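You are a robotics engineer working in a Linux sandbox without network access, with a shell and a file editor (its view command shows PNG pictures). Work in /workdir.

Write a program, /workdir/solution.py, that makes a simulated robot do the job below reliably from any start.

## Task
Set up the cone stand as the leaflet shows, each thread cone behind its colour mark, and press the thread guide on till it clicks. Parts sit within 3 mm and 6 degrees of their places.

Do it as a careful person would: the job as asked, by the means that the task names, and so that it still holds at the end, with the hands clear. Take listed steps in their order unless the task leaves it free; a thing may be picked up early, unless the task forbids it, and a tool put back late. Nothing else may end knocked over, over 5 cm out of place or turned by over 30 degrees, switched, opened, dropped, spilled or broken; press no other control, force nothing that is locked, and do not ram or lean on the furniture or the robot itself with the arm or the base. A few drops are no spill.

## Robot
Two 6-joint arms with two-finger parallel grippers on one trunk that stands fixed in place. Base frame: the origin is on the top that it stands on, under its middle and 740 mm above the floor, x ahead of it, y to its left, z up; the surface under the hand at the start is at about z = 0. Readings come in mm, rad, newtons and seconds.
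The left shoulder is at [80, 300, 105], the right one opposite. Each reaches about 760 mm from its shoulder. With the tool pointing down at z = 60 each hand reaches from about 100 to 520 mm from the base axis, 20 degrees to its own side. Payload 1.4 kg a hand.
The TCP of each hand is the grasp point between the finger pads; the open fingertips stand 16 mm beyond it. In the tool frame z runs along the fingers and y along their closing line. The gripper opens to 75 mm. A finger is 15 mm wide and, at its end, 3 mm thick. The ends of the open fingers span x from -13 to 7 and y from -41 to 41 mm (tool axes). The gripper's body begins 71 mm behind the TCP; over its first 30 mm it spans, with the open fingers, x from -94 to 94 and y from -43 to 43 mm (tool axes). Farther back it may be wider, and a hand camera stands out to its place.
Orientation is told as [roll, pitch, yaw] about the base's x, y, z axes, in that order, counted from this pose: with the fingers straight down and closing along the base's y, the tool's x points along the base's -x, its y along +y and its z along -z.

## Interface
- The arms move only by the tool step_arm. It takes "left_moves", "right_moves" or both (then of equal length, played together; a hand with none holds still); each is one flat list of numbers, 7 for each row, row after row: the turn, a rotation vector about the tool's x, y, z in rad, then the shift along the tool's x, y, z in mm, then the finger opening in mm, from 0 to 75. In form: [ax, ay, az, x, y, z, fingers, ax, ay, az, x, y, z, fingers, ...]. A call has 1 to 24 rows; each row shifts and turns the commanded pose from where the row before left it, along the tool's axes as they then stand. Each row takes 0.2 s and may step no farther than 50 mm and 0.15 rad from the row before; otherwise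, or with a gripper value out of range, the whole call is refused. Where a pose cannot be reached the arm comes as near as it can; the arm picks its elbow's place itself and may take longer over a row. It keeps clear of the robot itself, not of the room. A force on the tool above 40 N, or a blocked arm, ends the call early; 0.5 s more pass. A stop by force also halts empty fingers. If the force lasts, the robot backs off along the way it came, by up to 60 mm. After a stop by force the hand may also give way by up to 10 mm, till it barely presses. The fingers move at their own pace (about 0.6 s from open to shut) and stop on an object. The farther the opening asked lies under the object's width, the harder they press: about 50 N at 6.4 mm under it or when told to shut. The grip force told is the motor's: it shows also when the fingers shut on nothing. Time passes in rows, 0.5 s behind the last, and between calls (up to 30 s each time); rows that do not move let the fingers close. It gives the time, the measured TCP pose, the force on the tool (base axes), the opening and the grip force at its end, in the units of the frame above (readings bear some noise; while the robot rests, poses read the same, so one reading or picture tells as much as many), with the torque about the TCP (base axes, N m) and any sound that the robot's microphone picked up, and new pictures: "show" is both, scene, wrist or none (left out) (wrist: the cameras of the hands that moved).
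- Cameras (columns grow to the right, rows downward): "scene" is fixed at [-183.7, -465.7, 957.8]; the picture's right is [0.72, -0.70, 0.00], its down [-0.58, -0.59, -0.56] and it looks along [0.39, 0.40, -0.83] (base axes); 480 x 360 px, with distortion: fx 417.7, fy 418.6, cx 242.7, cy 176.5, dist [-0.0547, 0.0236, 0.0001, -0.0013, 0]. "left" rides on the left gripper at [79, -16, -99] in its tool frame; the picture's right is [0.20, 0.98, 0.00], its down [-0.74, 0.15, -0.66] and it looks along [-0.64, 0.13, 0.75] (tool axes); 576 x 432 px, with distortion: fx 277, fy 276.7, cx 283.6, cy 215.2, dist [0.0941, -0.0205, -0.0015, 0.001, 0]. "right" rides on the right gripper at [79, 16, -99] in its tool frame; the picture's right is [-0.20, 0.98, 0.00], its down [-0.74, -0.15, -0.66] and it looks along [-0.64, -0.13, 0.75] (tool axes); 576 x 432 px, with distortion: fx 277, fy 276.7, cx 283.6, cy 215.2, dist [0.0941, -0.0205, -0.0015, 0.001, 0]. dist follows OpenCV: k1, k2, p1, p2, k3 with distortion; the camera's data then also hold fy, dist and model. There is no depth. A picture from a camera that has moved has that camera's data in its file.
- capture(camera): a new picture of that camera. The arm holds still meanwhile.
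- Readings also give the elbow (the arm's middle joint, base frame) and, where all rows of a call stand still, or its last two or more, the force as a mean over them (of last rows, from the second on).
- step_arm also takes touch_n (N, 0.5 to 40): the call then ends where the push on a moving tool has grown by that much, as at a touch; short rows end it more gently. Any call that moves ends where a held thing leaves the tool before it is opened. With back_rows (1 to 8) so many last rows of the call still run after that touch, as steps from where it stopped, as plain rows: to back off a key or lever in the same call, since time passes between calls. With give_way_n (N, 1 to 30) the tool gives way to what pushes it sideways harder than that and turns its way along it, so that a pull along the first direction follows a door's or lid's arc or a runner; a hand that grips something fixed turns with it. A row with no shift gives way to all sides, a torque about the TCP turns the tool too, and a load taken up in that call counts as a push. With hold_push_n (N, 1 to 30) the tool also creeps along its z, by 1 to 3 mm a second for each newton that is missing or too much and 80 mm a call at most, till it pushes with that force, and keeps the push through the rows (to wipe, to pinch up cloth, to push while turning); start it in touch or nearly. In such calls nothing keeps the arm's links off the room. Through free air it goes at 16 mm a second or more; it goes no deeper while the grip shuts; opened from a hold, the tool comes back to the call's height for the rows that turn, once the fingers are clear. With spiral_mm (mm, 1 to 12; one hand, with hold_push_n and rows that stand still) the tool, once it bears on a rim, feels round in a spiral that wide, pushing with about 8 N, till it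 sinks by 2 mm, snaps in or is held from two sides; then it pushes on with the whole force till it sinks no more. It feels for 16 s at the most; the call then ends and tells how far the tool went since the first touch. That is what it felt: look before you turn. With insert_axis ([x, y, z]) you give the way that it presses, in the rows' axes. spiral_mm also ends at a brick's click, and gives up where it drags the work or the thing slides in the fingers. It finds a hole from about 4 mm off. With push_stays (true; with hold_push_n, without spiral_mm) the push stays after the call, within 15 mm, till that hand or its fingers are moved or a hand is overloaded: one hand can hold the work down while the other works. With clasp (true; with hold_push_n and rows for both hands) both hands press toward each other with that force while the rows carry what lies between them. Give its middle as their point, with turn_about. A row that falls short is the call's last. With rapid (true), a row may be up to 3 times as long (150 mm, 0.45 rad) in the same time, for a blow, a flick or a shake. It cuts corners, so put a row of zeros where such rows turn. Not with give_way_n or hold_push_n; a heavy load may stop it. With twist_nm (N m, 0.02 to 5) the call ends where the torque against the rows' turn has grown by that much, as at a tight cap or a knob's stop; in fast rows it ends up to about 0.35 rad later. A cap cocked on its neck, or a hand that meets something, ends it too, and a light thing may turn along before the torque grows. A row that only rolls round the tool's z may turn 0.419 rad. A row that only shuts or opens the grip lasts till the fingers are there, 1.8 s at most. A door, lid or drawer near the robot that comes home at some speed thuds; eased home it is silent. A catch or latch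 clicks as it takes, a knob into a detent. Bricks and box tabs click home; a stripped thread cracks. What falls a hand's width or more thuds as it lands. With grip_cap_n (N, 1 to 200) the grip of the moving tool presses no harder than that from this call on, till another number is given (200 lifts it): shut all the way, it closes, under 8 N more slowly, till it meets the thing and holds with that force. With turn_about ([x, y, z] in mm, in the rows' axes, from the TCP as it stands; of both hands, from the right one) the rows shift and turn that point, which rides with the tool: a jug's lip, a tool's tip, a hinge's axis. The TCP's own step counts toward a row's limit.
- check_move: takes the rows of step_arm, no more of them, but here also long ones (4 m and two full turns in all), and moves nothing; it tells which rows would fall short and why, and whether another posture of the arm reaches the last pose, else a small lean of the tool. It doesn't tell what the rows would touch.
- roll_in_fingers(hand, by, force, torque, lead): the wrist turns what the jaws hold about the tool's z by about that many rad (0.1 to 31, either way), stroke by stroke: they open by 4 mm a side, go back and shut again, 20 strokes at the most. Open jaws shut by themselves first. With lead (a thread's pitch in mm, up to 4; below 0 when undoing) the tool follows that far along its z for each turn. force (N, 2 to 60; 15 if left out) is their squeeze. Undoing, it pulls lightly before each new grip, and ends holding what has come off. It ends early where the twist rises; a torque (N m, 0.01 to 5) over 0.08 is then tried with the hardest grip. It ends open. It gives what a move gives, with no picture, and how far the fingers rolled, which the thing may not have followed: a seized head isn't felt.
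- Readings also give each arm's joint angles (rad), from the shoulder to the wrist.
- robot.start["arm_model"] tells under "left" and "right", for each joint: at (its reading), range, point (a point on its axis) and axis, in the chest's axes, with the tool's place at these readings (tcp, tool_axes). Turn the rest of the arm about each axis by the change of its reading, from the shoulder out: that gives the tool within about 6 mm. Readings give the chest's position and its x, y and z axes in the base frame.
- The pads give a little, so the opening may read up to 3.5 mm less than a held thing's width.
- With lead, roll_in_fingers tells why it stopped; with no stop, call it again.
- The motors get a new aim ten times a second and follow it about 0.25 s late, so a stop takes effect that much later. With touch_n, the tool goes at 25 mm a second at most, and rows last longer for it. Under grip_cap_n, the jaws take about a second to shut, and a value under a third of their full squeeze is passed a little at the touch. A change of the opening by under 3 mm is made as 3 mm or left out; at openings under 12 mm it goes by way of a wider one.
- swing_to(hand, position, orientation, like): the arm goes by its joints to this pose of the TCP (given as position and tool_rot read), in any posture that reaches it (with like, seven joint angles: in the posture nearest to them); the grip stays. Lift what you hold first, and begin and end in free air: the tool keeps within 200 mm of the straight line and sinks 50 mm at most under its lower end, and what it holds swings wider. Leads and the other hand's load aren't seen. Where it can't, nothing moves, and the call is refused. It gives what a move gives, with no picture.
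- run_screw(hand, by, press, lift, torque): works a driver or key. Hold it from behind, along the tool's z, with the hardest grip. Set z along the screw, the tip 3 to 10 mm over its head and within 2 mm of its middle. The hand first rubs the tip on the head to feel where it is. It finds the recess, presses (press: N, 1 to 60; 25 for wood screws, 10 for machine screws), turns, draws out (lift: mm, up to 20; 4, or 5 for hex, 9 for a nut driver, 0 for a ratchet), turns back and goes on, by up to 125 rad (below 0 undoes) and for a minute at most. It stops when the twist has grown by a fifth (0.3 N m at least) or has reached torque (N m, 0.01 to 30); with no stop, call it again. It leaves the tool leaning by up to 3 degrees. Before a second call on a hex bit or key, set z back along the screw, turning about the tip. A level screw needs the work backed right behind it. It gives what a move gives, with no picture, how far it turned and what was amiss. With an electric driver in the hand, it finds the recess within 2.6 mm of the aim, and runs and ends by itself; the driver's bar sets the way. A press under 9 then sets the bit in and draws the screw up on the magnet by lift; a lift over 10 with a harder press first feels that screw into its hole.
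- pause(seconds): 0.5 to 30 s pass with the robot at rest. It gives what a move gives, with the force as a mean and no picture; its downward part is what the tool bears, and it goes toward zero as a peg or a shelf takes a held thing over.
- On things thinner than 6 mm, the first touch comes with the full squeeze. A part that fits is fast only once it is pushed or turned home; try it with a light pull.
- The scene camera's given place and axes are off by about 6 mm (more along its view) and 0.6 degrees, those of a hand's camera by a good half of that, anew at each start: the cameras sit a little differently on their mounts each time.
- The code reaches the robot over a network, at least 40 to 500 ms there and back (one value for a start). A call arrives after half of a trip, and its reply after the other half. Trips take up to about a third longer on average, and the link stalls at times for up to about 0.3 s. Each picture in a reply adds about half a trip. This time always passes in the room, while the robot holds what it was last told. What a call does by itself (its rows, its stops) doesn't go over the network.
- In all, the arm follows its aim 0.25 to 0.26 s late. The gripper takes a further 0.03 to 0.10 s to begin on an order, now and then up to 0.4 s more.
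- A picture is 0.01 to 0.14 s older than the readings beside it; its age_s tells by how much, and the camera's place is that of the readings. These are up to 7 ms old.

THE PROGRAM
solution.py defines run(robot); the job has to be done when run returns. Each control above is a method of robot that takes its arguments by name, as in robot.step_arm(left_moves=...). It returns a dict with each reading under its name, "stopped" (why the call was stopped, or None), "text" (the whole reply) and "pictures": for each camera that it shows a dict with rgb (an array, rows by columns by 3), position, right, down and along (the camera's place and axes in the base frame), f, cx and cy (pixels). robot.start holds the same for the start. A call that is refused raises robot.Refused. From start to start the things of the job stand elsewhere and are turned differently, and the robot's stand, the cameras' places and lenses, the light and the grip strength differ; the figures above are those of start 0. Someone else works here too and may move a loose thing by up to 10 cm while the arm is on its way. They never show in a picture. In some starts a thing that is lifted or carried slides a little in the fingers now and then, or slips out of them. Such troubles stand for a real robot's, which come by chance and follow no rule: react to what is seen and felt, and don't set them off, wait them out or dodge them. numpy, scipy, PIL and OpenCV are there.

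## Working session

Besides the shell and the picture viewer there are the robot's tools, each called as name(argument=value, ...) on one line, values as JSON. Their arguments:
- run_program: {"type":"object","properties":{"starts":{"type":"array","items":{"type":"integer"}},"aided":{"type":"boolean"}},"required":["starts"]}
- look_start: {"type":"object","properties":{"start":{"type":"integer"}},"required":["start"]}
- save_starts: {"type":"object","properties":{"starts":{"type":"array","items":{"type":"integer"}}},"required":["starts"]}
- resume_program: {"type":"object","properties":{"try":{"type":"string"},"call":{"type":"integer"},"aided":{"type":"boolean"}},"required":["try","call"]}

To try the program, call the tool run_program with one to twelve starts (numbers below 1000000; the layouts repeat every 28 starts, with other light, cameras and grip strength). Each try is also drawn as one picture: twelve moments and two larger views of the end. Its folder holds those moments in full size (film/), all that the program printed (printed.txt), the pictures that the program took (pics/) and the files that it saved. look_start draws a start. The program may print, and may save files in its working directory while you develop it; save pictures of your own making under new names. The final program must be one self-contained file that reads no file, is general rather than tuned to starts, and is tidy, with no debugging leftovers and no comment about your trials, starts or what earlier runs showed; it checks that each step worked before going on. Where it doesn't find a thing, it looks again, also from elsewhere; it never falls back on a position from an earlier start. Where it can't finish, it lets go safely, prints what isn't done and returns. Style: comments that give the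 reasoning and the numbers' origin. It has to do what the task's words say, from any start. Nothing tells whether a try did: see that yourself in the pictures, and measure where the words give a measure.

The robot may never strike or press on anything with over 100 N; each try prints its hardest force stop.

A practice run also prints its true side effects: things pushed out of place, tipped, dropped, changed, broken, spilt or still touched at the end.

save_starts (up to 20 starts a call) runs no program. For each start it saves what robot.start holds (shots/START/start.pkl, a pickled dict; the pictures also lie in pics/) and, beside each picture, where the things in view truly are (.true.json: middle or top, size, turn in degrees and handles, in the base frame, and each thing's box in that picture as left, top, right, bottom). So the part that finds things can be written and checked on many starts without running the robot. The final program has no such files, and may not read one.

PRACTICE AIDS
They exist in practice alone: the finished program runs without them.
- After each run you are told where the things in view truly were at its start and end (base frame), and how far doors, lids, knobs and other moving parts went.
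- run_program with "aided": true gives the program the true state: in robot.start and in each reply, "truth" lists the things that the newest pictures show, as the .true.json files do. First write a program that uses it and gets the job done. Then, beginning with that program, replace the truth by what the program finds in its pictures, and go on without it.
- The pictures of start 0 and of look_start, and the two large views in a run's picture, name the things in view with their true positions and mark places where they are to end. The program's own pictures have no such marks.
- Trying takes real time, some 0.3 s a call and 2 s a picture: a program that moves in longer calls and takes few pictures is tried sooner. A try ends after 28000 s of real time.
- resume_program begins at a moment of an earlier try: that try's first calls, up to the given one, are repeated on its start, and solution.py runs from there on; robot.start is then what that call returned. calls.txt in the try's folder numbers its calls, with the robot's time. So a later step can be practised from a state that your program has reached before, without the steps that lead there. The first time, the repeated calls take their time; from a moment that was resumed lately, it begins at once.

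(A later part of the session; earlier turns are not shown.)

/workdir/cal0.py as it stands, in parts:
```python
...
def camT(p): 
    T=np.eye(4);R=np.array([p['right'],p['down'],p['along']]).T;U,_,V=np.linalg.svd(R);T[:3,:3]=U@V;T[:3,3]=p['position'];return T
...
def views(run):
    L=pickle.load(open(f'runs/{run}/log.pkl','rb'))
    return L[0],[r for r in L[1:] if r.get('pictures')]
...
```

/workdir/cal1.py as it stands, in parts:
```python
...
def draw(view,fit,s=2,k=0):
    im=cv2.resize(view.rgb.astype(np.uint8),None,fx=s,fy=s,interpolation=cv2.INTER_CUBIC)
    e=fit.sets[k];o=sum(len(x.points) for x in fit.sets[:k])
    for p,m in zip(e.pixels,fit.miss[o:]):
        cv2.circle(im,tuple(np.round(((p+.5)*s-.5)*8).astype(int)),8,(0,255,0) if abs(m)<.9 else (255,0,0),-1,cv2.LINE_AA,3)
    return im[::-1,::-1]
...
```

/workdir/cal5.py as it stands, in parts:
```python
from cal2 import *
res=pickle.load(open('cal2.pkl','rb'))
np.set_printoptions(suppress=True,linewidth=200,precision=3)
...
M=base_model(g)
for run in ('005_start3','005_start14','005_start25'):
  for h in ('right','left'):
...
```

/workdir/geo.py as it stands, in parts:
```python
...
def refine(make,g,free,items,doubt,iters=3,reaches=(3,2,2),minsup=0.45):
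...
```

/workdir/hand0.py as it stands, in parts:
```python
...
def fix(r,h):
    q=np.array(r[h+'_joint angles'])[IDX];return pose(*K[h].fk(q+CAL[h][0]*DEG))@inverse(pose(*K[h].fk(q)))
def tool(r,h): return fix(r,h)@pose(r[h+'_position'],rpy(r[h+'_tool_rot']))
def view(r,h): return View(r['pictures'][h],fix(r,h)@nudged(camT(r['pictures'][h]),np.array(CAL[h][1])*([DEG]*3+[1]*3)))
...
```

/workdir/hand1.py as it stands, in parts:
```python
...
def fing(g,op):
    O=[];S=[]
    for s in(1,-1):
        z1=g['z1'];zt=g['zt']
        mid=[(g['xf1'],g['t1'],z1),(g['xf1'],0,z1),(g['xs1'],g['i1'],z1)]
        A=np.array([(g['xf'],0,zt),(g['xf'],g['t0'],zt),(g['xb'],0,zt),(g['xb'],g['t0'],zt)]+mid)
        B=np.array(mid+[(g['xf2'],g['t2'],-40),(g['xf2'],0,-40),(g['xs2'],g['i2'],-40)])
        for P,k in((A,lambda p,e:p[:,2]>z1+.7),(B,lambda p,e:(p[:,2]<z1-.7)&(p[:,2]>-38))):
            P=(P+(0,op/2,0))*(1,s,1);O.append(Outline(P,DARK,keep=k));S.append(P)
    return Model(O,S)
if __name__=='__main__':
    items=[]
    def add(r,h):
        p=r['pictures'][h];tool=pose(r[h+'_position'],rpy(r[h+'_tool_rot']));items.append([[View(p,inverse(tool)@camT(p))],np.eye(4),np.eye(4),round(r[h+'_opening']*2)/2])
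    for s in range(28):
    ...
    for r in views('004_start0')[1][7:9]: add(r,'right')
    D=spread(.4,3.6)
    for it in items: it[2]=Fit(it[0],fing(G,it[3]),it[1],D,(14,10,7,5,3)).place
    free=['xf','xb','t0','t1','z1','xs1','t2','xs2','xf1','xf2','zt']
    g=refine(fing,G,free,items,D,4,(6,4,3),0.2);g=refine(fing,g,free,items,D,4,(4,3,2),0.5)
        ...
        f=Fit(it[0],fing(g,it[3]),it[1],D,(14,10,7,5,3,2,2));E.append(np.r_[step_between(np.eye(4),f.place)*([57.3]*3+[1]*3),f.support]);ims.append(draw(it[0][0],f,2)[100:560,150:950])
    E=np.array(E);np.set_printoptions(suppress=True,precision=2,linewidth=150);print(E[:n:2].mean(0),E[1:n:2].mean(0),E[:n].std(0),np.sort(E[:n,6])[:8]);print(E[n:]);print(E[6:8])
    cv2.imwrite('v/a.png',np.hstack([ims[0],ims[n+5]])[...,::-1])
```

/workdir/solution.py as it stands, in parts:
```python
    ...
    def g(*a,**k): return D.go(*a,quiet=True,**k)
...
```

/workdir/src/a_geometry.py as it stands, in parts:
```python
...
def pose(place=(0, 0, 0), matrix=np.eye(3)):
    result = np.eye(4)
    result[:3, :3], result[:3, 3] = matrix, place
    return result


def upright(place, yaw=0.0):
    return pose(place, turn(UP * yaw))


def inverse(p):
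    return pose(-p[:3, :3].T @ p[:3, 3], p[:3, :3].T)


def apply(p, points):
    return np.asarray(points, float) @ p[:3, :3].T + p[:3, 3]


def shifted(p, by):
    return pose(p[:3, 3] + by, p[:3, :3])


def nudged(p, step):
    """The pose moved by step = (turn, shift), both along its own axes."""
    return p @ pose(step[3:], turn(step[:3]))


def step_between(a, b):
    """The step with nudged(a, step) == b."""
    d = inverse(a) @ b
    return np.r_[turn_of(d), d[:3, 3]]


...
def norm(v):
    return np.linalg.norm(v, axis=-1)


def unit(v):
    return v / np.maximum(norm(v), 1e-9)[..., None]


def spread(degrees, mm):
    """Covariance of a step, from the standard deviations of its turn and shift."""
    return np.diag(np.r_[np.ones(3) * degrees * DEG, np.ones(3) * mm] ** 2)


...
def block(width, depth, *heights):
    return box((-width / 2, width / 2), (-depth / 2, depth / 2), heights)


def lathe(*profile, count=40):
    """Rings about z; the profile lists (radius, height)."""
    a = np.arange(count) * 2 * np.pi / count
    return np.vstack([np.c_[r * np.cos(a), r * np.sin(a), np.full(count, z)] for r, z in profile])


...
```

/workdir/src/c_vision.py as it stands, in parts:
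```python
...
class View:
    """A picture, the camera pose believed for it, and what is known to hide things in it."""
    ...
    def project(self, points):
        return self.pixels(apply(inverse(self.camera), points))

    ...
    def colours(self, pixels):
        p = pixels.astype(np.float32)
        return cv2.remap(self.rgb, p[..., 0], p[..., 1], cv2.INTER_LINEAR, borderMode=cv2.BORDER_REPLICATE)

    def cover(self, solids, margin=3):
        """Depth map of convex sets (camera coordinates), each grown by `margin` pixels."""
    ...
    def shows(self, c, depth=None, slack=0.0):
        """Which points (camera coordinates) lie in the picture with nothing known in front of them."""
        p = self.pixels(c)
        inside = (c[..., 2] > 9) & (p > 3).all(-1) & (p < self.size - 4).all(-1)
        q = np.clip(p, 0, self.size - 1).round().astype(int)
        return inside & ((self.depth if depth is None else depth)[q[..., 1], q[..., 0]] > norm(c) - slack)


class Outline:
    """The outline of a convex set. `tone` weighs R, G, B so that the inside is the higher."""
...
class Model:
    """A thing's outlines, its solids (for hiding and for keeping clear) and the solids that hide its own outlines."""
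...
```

View /workdir/v/a.png

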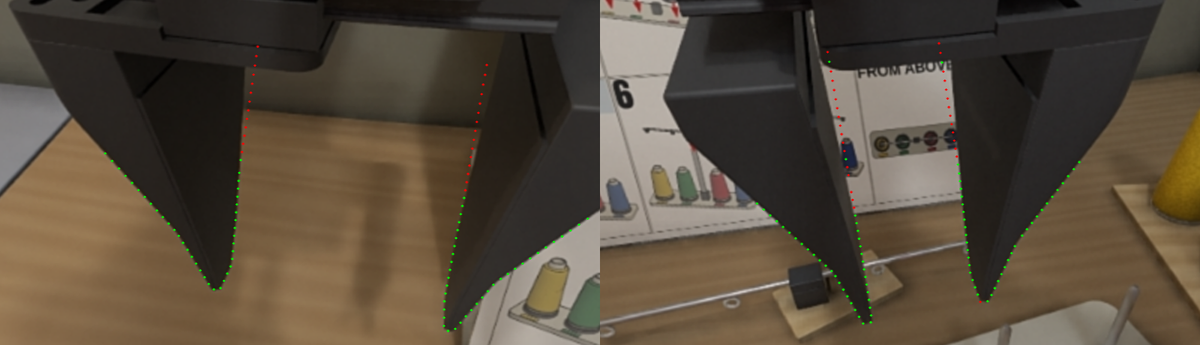

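```bash
cd /workdir; sed -i "s/free=\['xf','xb','t0','t1','z1','xs1','t2','xs2','xf1','xf2','zt'\]/free=['xb','t0','t1','z1','xs1','t2','xs2','xf1','xf2','i1','i2'];G.update(xf=7,xb=-5,t1=7.2,z1=-11,xs1=-30,t2=19.1,xs2=-65,xf1=7,xf2=7,i1=.5,i2=4)/; s/&(p\[:,2\]>-38))):/\&(p[:,2]>np.where(p[:,0]<-5,-24,-38)))):/; s/    D=spread(.4,3.6)/    D=spread(.3,3.6);items+=[list(i) for i in items[n:]]*2/; s/print(E\[n:\])/print(E[n:n+10])/" hand1.py; python3 hand1.py
cat > parts0.py <<'E'
from hand0 import *
from hand1 import fing,G as FG
FG.update(xf=7,xb=-5,t1=7.2,z1=-11,xs1=-30,t2=19.1,xs2=-65,xf1=7,xf2=7,i1=.5,i2=4)
st,V=views('007_start3');VS=[]
for r in V[7:]:
    h=r['hand'];v=view(r,h);t=inverse(v.camera)@tool(r,h)
    v.depth=v.cover([apply(t,s) for s in fing(FG,75).solids]+[apply(t,box((-95,8),(-70,70),(-38,-90)))],12);VS.append(v)
def at(v,T,ax,xr,zr,s):
    e=v.camera[:3,3]-T[:3,3];u=unit(np.cross(UP,e));a,b=np.meshgrid(np.arange(*xr,1/s),np.arange(*zr,-1/s));X=T[:3,3]+a[...,None]*u+b[...,None]*UP
    im=(255*(v.colours(v.project(X))/255)**.7).astype(np.uint8)
    for x in range(xr[0],xr[1],10): cv2.line(im,((x-xr[0])*s,0),((x-xr[0])*s,999),(255,0,0) if x==0 else (0,150,255),1)
    for z in range(zr[0],zr[1],-10): cv2.line(im,(0,(zr[0]-z)*s),(999,(zr[0]-z)*s),(255,0,0) if z==0 else (0,150,255),1);cv2.putText(im,str(z),(0,(zr[0]-z)*s),0,.4,(255,255,0))
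    return im
if __name__=='__main__':
    o=[at(VS[8],upright((337,-398,8)),0,(-40,40),(120,-20),5),at(VS[15],upright((334,201,8)),0,(-30,30),(60,-10),10),at(VS[15],upright((410,-69,8)),0,(-30,30),(50,-20),10)]
    cv2.imwrite('v/a.png',np.hstack(o)[...,::-1])
E
python3 parts0.py
```

```text
support 0.96 mad 0.10 xb=-5.07 t0=2.70 t1=7.44 z1=-11.21 xs1=-28.63 t2=19.32 xs2=-55.52 xf1=7.13 xf2=7.27 i1=0.70 i2=3.11
support 0.96 mad 0.09 xb=-5.11 t0=2.73 t1=7.45 z1=-11.11 xs1=-28.48 t2=19.37 xs2=-55.76 xf1=7.14 xf2=7.27 i1=0.69 i2=3.17
[ 0.04 -0.02 -0.04 -0.6   0.21 -0.13  0.99] [ 0.03 -0.04  0.01 -1.27  0.55  0.63  0.93] [0.15 0.1  0.1  3.3  2.21 2.92 0.06] [0.78 0.78 0.78 0.79 0.83 0.86 0.87 0.9 ]
[[ 0.06  0.09 -0.04 -4.53  1.58 -1.77  0.72]
 [ 0.23  0.   -0.18  1.15  1.06 -1.95  0.93]
 [-0.03  0.04 -0.   -4.66  1.61 -1.68  0.66]
 [ 0.18 -0.02 -0.16  1.1   0.96 -1.84  0.96]
 [ 0.11  0.08 -0.03 -4.33  1.37 -2.66  0.8 ]
 [ 0.16 -0.   -0.17  1.06  1.08 -1.6   0.94]
 [ 0.02  0.04 -0.04 -3.74  0.79 -2.96  0.8 ]
 [ 0.14  0.03 -0.16  1.1   1.16 -1.85  0.85]
 [-0.03 -0.01  0.09 -2.52 -1.13  0.99  0.91]
 [-0.04 -0.04  0.02 -1.85 -1.06 -0.21  0.86]]
[[ 0.1   0.16 -0.1  -3.84  1.29 -1.88  1.  ]
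 [ 0.19  0.01 -0.18  0.81  1.42 -2.28  0.86]]
```

View /workdir/v/a.png

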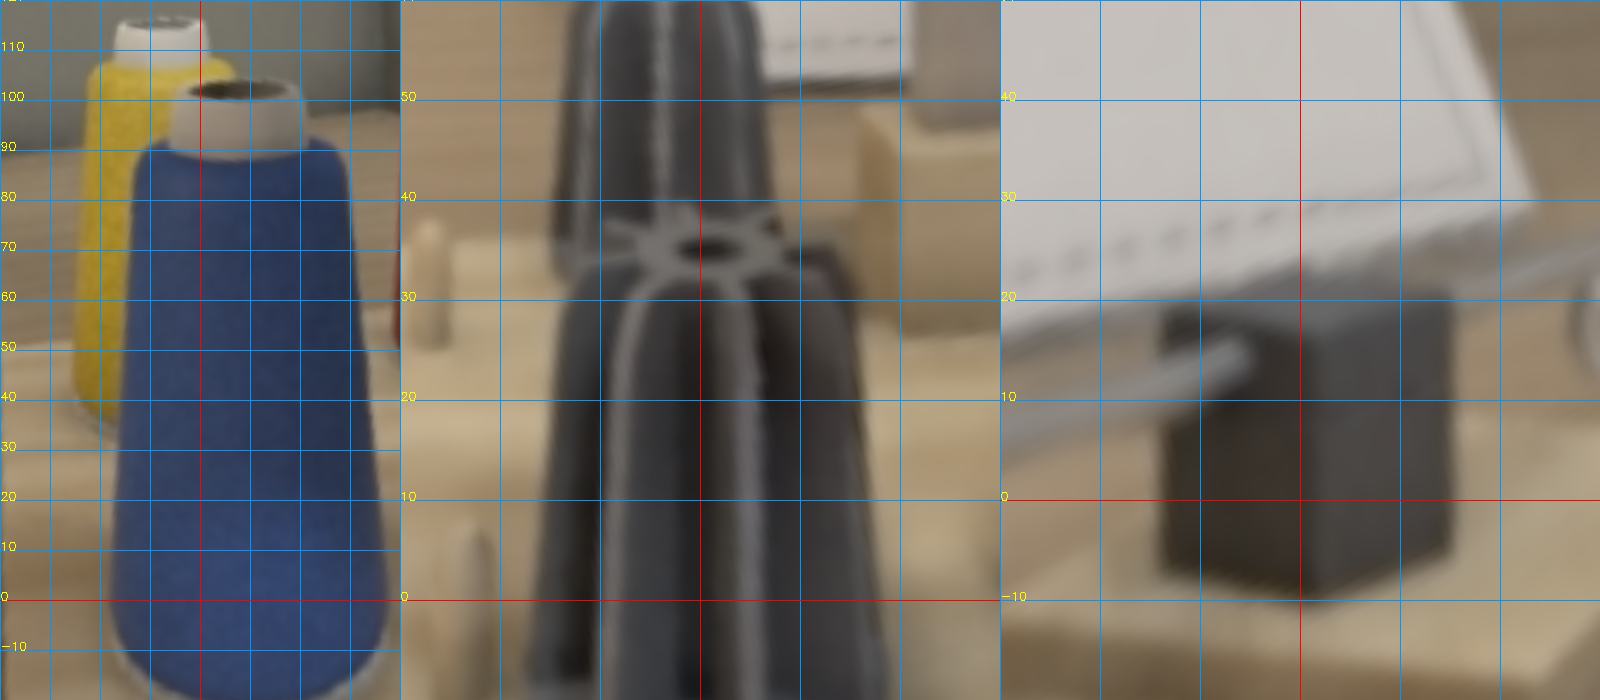

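```bash
cd /workdir; cat > parts1.py <<'E'
from parts0 import *
exec(open('geo.py').read())
T0={}
for r in [st]+V:
    for t in r['truth']: T0[(t['name'],tuple(np.round(np.array(t['centre'])/8)))]=t
def truths(n): return [t for (k,_),t in T0.items() if k==n]
def along_x(P): return P[:,[2,0,1]]
CT={'yellow':(.5,.5,-1),'green':(-1,1,0),'red':(1,-1,0),'blue':(-1,0,1)}
def cone(g,c):
    b=lathe((g['r0'],g['z0']),(g['r1'],g['z1']),(g['r2'],g['z2']));t=lathe((g['r3'],95),(g['r4'],g['z4']))
    return Model([Outline(b,CT[c],keep=lambda p,e:(p[:,2]<92)|(p[:,:2]@e[:2]>0)),Outline(lathe((g['r5'],g['z4'])),DARK,facing=UP),Outline(t,(0,0,1),keep=lambda p,e:p[:,2]>96)],[b,t])
def holder(g):
    d=lathe((g['r0'],0),(g['r0'],g['z0']));a=lathe((g['r0'],0),(g['r1'],3),(g['r2'],g['z2']),(g['r3'],42))
    return Model([Outline(d,DARK,keep=lambda p,e:p[:,2]<.5),Outline(a,DARK,.4,keep=lambda p,e:p[:,2]>4),Outline(lathe((g['rb'],g['zb'])),DARK,facing=UP)],[a])
def pad(g):
    a=lathe((g['r0'],0),(g['r1'],g['z1']));return Model([Outline(a,DARK)],[a])
def guide(g):
    hub=block(g['w'],g['d'],0,g['h']);rod=along_x(lathe((g['rr'],-140),(g['rr'],140),count=12))+(0,0,g['zr'])
    return Model([Outline(hub,DARK),Outline(rod,(-.5,0,1),.5,keep=lambda p,e:abs(p[:,0])>25)],[hub,rod])
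def board(g):
    a=block(g['w'],g['w'],0,g['h']);return Model([Outline(a,(0,1,0),keep=lambda p,e:p[:,2]>4),Outline(block(g['w'],g['w'],g['h']),(0,1,0),keep=lambda p,e:np.maximum(p[:,0]*np.sign(e[0])*(abs(e[0])>g['w']/2),p[:,1]*np.sign(e[1])*(abs(e[1])>g['w']/2))>g['w']/2-.1)],[a])
def multi(v,M,T,D,rad=12):
    best=None
    for dx in(-rad,0,rad):
        for dy in(-rad,0,rad):
            f=Fit([v],M,T,D,(10,6,3,2),start=shifted(T,(dx,dy,0)))
            if best is None or f.count>best.count: best=f
    return best
def job(name,make,G,free,ex=lambda t:(),maxd=260,D=spread((.7,.7,.7),7),mins=.5):
    items=[];ims=[]
    for t in [t for (k,_),t in T0.items() if name in k and ('board' in k)==('board' in name)]:
        T=upright((*t['centre'][:2],t['foot_top_z'][0]),t['yaw']*DEG)
        for v in VS:
            c=apply(inverse(v.camera),np.array([t['centre']]))
            if norm(c)[0]<maxd and v.shows(c,v.depth+999)[0]:
                f=multi(v,make(G,*ex(t)),T,D)
                if f.support>mins and f.count>25: items.append([[v],T,f.place,*ex(t)])
    print(name,len(items));g=refine(make,G,free,items,D,5,(3,2,2),mins)
    for it in items[:3]:
        f=Fit(it[0],make(g,*it[3:]),it[1],D,(3,2,2),start=it[2]);p=it[0][0].project(apply(f.place,np.array([[0,0,15.]])))[0];im=draw(it[0][0],f,2);x,y=(2*(it[0][0].size-p)).astype(int);ims.append(np.pad(im,((200,200),(200,200),(0,0)))[y+50:y+350,x+50:x+350])
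    return ims
if __name__=='__main__':
    o=job('thread cone',cone,dict(r0=27,z0=4,r1=21.5,z1=91,r2=19,z2=95,r3=14,r4=13,z4=106,r5=10),['z0','r1','z1','r2','r3','r4','r5'],lambda t:(t['name'].split()[0],))
    o+=job('cone holder',holder,dict(r0=18,z0=2.5,r1=17,r2=14,z2=36,r3=11.5,rb=3.5,zb=42),['r1','r2','z2','r3','rb','zb'])
    o+=job('felt pad',pad,dict(r0=29.5,r1=29.5,z1=8),['r1','z1'])
    o+=job('thread guide',guide,dict(w=23,d=19,h=27,rr=2.5,zr=23),['w','d','h','rr','zr'],mins=.35,D=spread((.7,.7,2),7))
    job('holder board',board,dict(w=224,h=8),['h'],maxd=400,mins=.3)
    o=o[:12];cv2.imwrite('v/a.png',np.vstack([np.hstack(o[:6]),np.hstack(o[6:12])])[...,::-1])
E
time python3 parts1.py
```

```text
thread cone 9
support 1.00 mad 0.12 z0=7.55 r1=20.83 z1=89.24 r2=19.62 r3=14.15 r4=12.10 r5=9.78
cone holder 9
support 0.89 mad 0.13 r1=17.00 r2=14.48 z2=35.92 r3=12.29 rb=3.27 zb=42.71
felt pad 18
support 0.99 mad 0.09 r1=29.58 z1=5.98
thread guide 4
support 0.76 mad 0.13 w=23.51 d=19.44 h=26.50 rr=1.83 zr=23.47
holder board 8
support 0.74 mad 0.06 h=8.37
real	0m5.896s
user	0m5.822s
sys	0m0.268s
```

View /workdir/v/a.png

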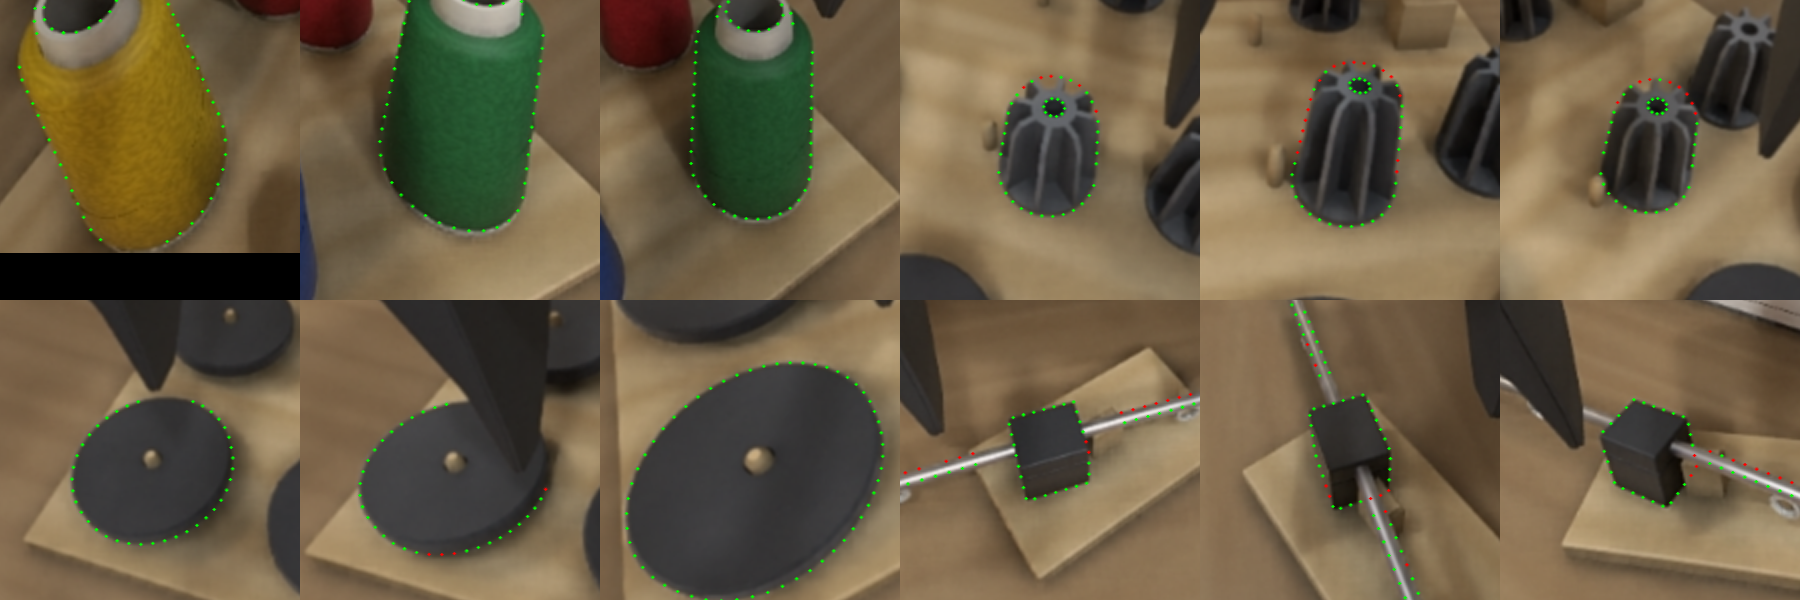

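```bash
cd /workdir; cat > cal6.py <<'E'
from parts1 import *
from scipy.optimize import least_squares
np.set_printoptions(suppress=True,linewidth=200,precision=2)
FG.update(xb=-5.11,t0=2.73,t1=7.45,z1=-11.11,xs1=-28.48,t2=19.37,xs2=-55.76,xf1=7.14,xf2=7.27,i1=0.69,i2=3.17)
CG=dict(r0=27,z0=7.5,r1=20.83,z1=89.2,r2=19.6,z2=95,r3=14.15,r4=12.1,z4=106,r5=9.8)
bm=board(dict(w=224,h=8.3));pads=[lathe((29.55,16),(29.55,22))+(x,y,0) for x,y in((-76,-76),(0,-76),(76,-76),(-76,0))]
BM=Model(bm.outlines+[Outline(p,DARK) for p in pads],bm.solids)
obs=[]
def add(r,h,v,f,key,T):
    tl=pose(r[h+'_position'],rpy(r[h+'_tool_rot']));obs.append(dict(h=h,q=np.array(r[h+'_joint angles'])[IDX],tool=tl,obs=inverse(v.camera)@f[0],W=np.linalg.cholesky(np.linalg.inv(f[1]+spread(.08,.4))).T,key=key,T=T))
for rn,r,T,P,s,dt in pickle.load(open('cal2.pkl','rb')):
    if rn=='005_start3' and s>.78:
        p=r['pictures'][r['hand']];add(r,r['hand'],View(p,camT(p)),(P@upright((0,0,-.6)),dt),'base',T)
for r,v in zip(V[7:],VS):
    h=r['hand']
    if h=='left':
        T=upright((337,224,0),-90*DEG);f=multi(v,BM,T,spread(3,15),8)
        if f.support>.6 and f.count>80: add(r,h,v,(f.place,f.doubt),'board',T)
    else:
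        for c in CT:
            t=truths(c+' thread cone')[0];T=upright((*t['centre'][:2],8));cc=apply(inverse(v.camera),np.array([t['centre']]))
            if norm(cc)[0]<300 and v.shows(cc)[0]:
                f=multi(v,cone(CG,c),T,spread((3,3,90),15))
                if f.support>.85 and f.count>40: add(r,h,v,(f.place,f.doubt),c,T)
MT={}
for h in('left','right'):
    p=st['pictures'][h];v=View(p,inverse(pose(st[h+'_position'],rpy(st[h+'_tool_rot'])))@camT(p));f=Fit([v],fing(FG,75),np.eye(4),spread(.3,3.6),(14,10,7,5,3,2));MT[h]=inverse(f.place)@v.camera
for o in obs:
    p,R,J,PP=K[o['h']].fk(o['q'],True);o['fk']=pose(p,R);A_=J[3:].T;o['J']=J
    ms=[(0.5*(PP[1]+PP[2]),1.3,2),(0.5*(PP[2]+PP[3]),1.0,3),(PP[4],0.4,4),(apply(o['tool'],[-40,0,-100]),1.0,6)]
    o['tau']=np.array([sum(m*9.81e-3*(np.cross(c-PP[j],-UP)@A_[j]) for c,m,n in ms if j<n) for j in range(6)])
def res(x,h,O,keys,mode):
    out=[];raw=[]
    for o in O:
        dq=x[:6]*DEG
        if 'f' in mode: dq=dq+o['tau']*np.r_[0,x[12:16],0]*DEG
        A=pose(*K[h].fk(o['q']+dq))@inverse(o['fk'])@o['tool']@nudged(MT[h],x[6:12]*([DEG]*3+[1]*3))
        if 'b' in mode: A=shifted(nudged(pose((60,300*(1 if h=='left' else -1),0)),np.r_[x[16:18]*DEG,0,0,0,x[18]])@pose((-60,-300*(1 if h=='left' else -1),0))@A,0)
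        k=19+3*keys.index(o['key']);e=step_between(A@o['obs'],nudged(o['T'],np.r_[0,0,x[k]*DEG,x[k+1:k+3],0]));out.append(o['W']@e);raw.append(e)
    return np.r_[np.ravel(out),x[:6]/3,x[6:9]/.25,x[9:12]/(5 if 'm' in mode else .7),x[12:16]/.5,x[16:18]/.5,x[18]/3,x[19:]/.4],np.array(raw)
for h in('left','right'):
    O=[o for o in obs if o['h']==h];keys=sorted(set(o['key'] for o in O));print(h,[(k,sum(o['key']==k for o in O)) for k in keys])
    for mode in('','m','f','b','fb','fbm'):
        s=least_squares(lambda x:res(x,h,O,keys,mode)[0],np.zeros(19+3*len(keys)),max_nfev=8);raw=res(s.x,h,O,keys,mode)[1]
        print('%4s %.2f'%(mode,np.sqrt(np.mean(s.fun[:6*len(O)]**2))),s.x[:6],s.x[9:12],s.x[12:16],s.x[16:19],'rms mm',np.sqrt((raw[:,3:]**2).mean(0)))
E
time python3 cal6.py
```

```text
left [('base', 15), ('board', 6)]
     1.80 [-1.77  1.02 -0.12  1.69 -2.07  3.84] [ 0.72  1.71 -2.61] [-0. -0. -0. -0.] [-0.  0.  0.] rms mm [1.05 0.91 1.4 ]
   m 1.80 [-1.71  1.05  0.15  1.41 -2.07  4.02] [ 1.43  2.96 -3.43] [-0. -0.  0. -0.] [ 0. -0. -0.] rms mm [1.16 0.91 1.39]
   f 1.46 [-1.8   0.76 -1.83  1.96 -2.    3.98] [ 0.76 -0.91  0.05] [0.02 0.18 0.85 0.95] [ 0.  0. -0.] rms mm [1.06 0.73 1.12]
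   b 1.35 [-2.1   0.56 -1.12  2.83 -2.4   4.13] [ 0.62  3.46 -2.9 ] [-0.  0.  0. -0.] [ 0.5  -0.35 -8.04] rms mm [0.74 0.84 0.81]
  fb 1.28 [-2.    0.65 -3.84  3.28 -2.23  4.18] [ 0.49  1.16 -0.89] [0.01 0.38 0.29 0.46] [ 0.2  -0.25 -7.8 ] rms mm [0.84 0.78 0.76]
 fbm 1.28 [-1.96  0.73 -3.53  3.19 -2.23  4.33] [ 0.99  3.45 -2.56] [ 0.01  0.34  0.17 -0.01] [ 0.21 -0.32 -9.93] rms mm [0.9  0.81 0.75]
right [('base', 24), ('blue', 4), ('green', 3), ('red', 1), ('yellow', 2)]
     3.70 [-0.58  0.7   0.16  1.28 -1.85  3.02] [1.76 1.95 1.13] [-0. -0. -0. -0.] [-0. -0.  0.] rms mm [1.65 1.23 2.11]
   m 3.70 [-0.6   0.66  0.29  1.19 -1.87  2.62] [2.82 2.35 0.99] [ 0. -0. -0. -0.] [-0. -0.  0.] rms mm [1.66 1.24 2.09]
   f 3.34 [-0.32  2.59  1.2   1.55 -1.6   2.74] [0.72 0.2  2.08] [-0.28 -0.42  0.46 -1.15] [-0.  0. -0.] rms mm [1.58 1.11 1.72]
   b 2.65 [-1.02  1.12  0.42  0.96 -2.22  2.72] [0.28 1.16 0.99] [ 0. -0.  0. -0.] [-0.94 -0.88  1.41] rms mm [1.72 1.09 1.38]
  fb 2.45 [-0.77  2.26 -1.39  1.56 -1.97  2.52] [-0.28 -0.14  2.11] [-0.14  0.13  0.14 -0.7 ] [-0.81 -0.86  0.29] rms mm [1.6  0.99 0.94]
 fbm 2.45 [-0.77  2.32 -1.53  1.58 -1.96  2.64] [-0.62 -1.47  3.19] [-0.14  0.14  0.26 -0.35] [-0.8  -0.88  1.77] rms mm [1.57 0.99 0.91]
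real	0m21.014s
user	0m20.714s
sys	0m0.448s
```

```bash
cd /workdir; ls; ls runs; wc -l src/*.py *.py; cat src/a_geometry.py
```

```text
__pycache__
cal0.py
cal1.pkl
cal1.py
cal2.pkl
cal2.py
cal3.py
cal4.py
cal5.py
cal6.py
dev.py
geo.py
hand0.py
hand1.py
kin.py
mont.py
parts0.py
parts1.py
pics
runs
shots
solution.py
src
start0
tab.py
v
002_start1
004_start0
005_start14
005_start25
005_start3
006_start3
007_start3
008_start3
  101 src/a_geometry.py
  188 src/c_vision.py
   21 cal0.py
   44 cal1.py
   29 cal2.py
   29 cal3.py
   42 cal4.py
   16 cal5.py
   45 cal6.py
   32 dev.py
   34 geo.py
   21 hand0.py
   33 hand1.py
   43 kin.py
   16 mont.py
   16 parts0.py
   48 parts1.py
   13 solution.py
   16 tab.py
  787 total
import cv2
import numpy as np
from scipy.spatial import ConvexHull
from scipy.spatial.transform import Rotation

DEG = np.pi / 180
UP = np.array([0.0, 0.0, 1.0])


# ---------------------------------------------------------------- poses (4 x 4, mm)

def turn(vector):
    return cv2.Rodrigues(np.asarray(vector, float))[0]


def turn_of(matrix):
    return Rotation.from_matrix(matrix[:3, :3]).as_rotvec()


def pose(place=(0, 0, 0), matrix=np.eye(3)):
    result = np.eye(4)
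    result[:3, :3], result[:3, 3] = matrix, place
    return result


def upright(place, yaw=0.0):
    return pose(place, turn(UP * yaw))


def inverse(p):
    return pose(-p[:3, :3].T @ p[:3, 3], p[:3, :3].T)


def apply(p, points):
    return np.asarray(points, float) @ p[:3, :3].T + p[:3, 3]


def shifted(p, by):
    return pose(p[:3, 3] + by, p[:3, :3])


def nudged(p, step):
    """The pose moved by step = (turn, shift), both along its own axes."""
    return p @ pose(step[3:], turn(step[:3]))


def step_between(a, b):
    """The step with nudged(a, step) == b."""
    d = inverse(a) @ b
    return np.r_[turn_of(d), d[:3, 3]]


def between(a, b, t):
    return nudged(a, t * step_between(a, b))


def yaw_of(p):
    return np.arctan2(p[1, 0], p[0, 0])


def lean_of(p):
    return np.arccos(np.clip(p[2, 2], -1, 1))


def wrap(angle, period=2 * np.pi):
    return (angle + period / 2) % period - period / 2


def norm(v):
    return np.linalg.norm(v, axis=-1)


def unit(v):
    return v / np.maximum(norm(v), 1e-9)[..., None]


def spread(degrees, mm):
    """Covariance of a step, from the standard deviations of its turn and shift."""
    return np.diag(np.r_[np.ones(3) * degrees * DEG, np.ones(3) * mm] ** 2)


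# ---------------------------------------------------------------- convex shapes (point sets)

def box(x, y, z):
    return np.array([(a, b, c) for a in x for b in y for c in z], float)


def block(width, depth, *heights):
    return box((-width / 2, width / 2), (-depth / 2, depth / 2), heights)


def lathe(*profile, count=40):
    """Rings about z; the profile lists (radius, height)."""
    a = np.arange(count) * 2 * np.pi / count
    return np.vstack([np.c_[r * np.cos(a), r * np.sin(a), np.full(count, z)] for r, z in profile])


def rounded(width, depth, radius, *heights):
    ring = lathe(*[(radius, z) for z in heights], count=32) @ turn(UP * np.pi / 32).T
    ring[:, :2] += np.sign(ring[:, :2]) * (width / 2 - radius, depth / 2 - radius)
    return ring
```

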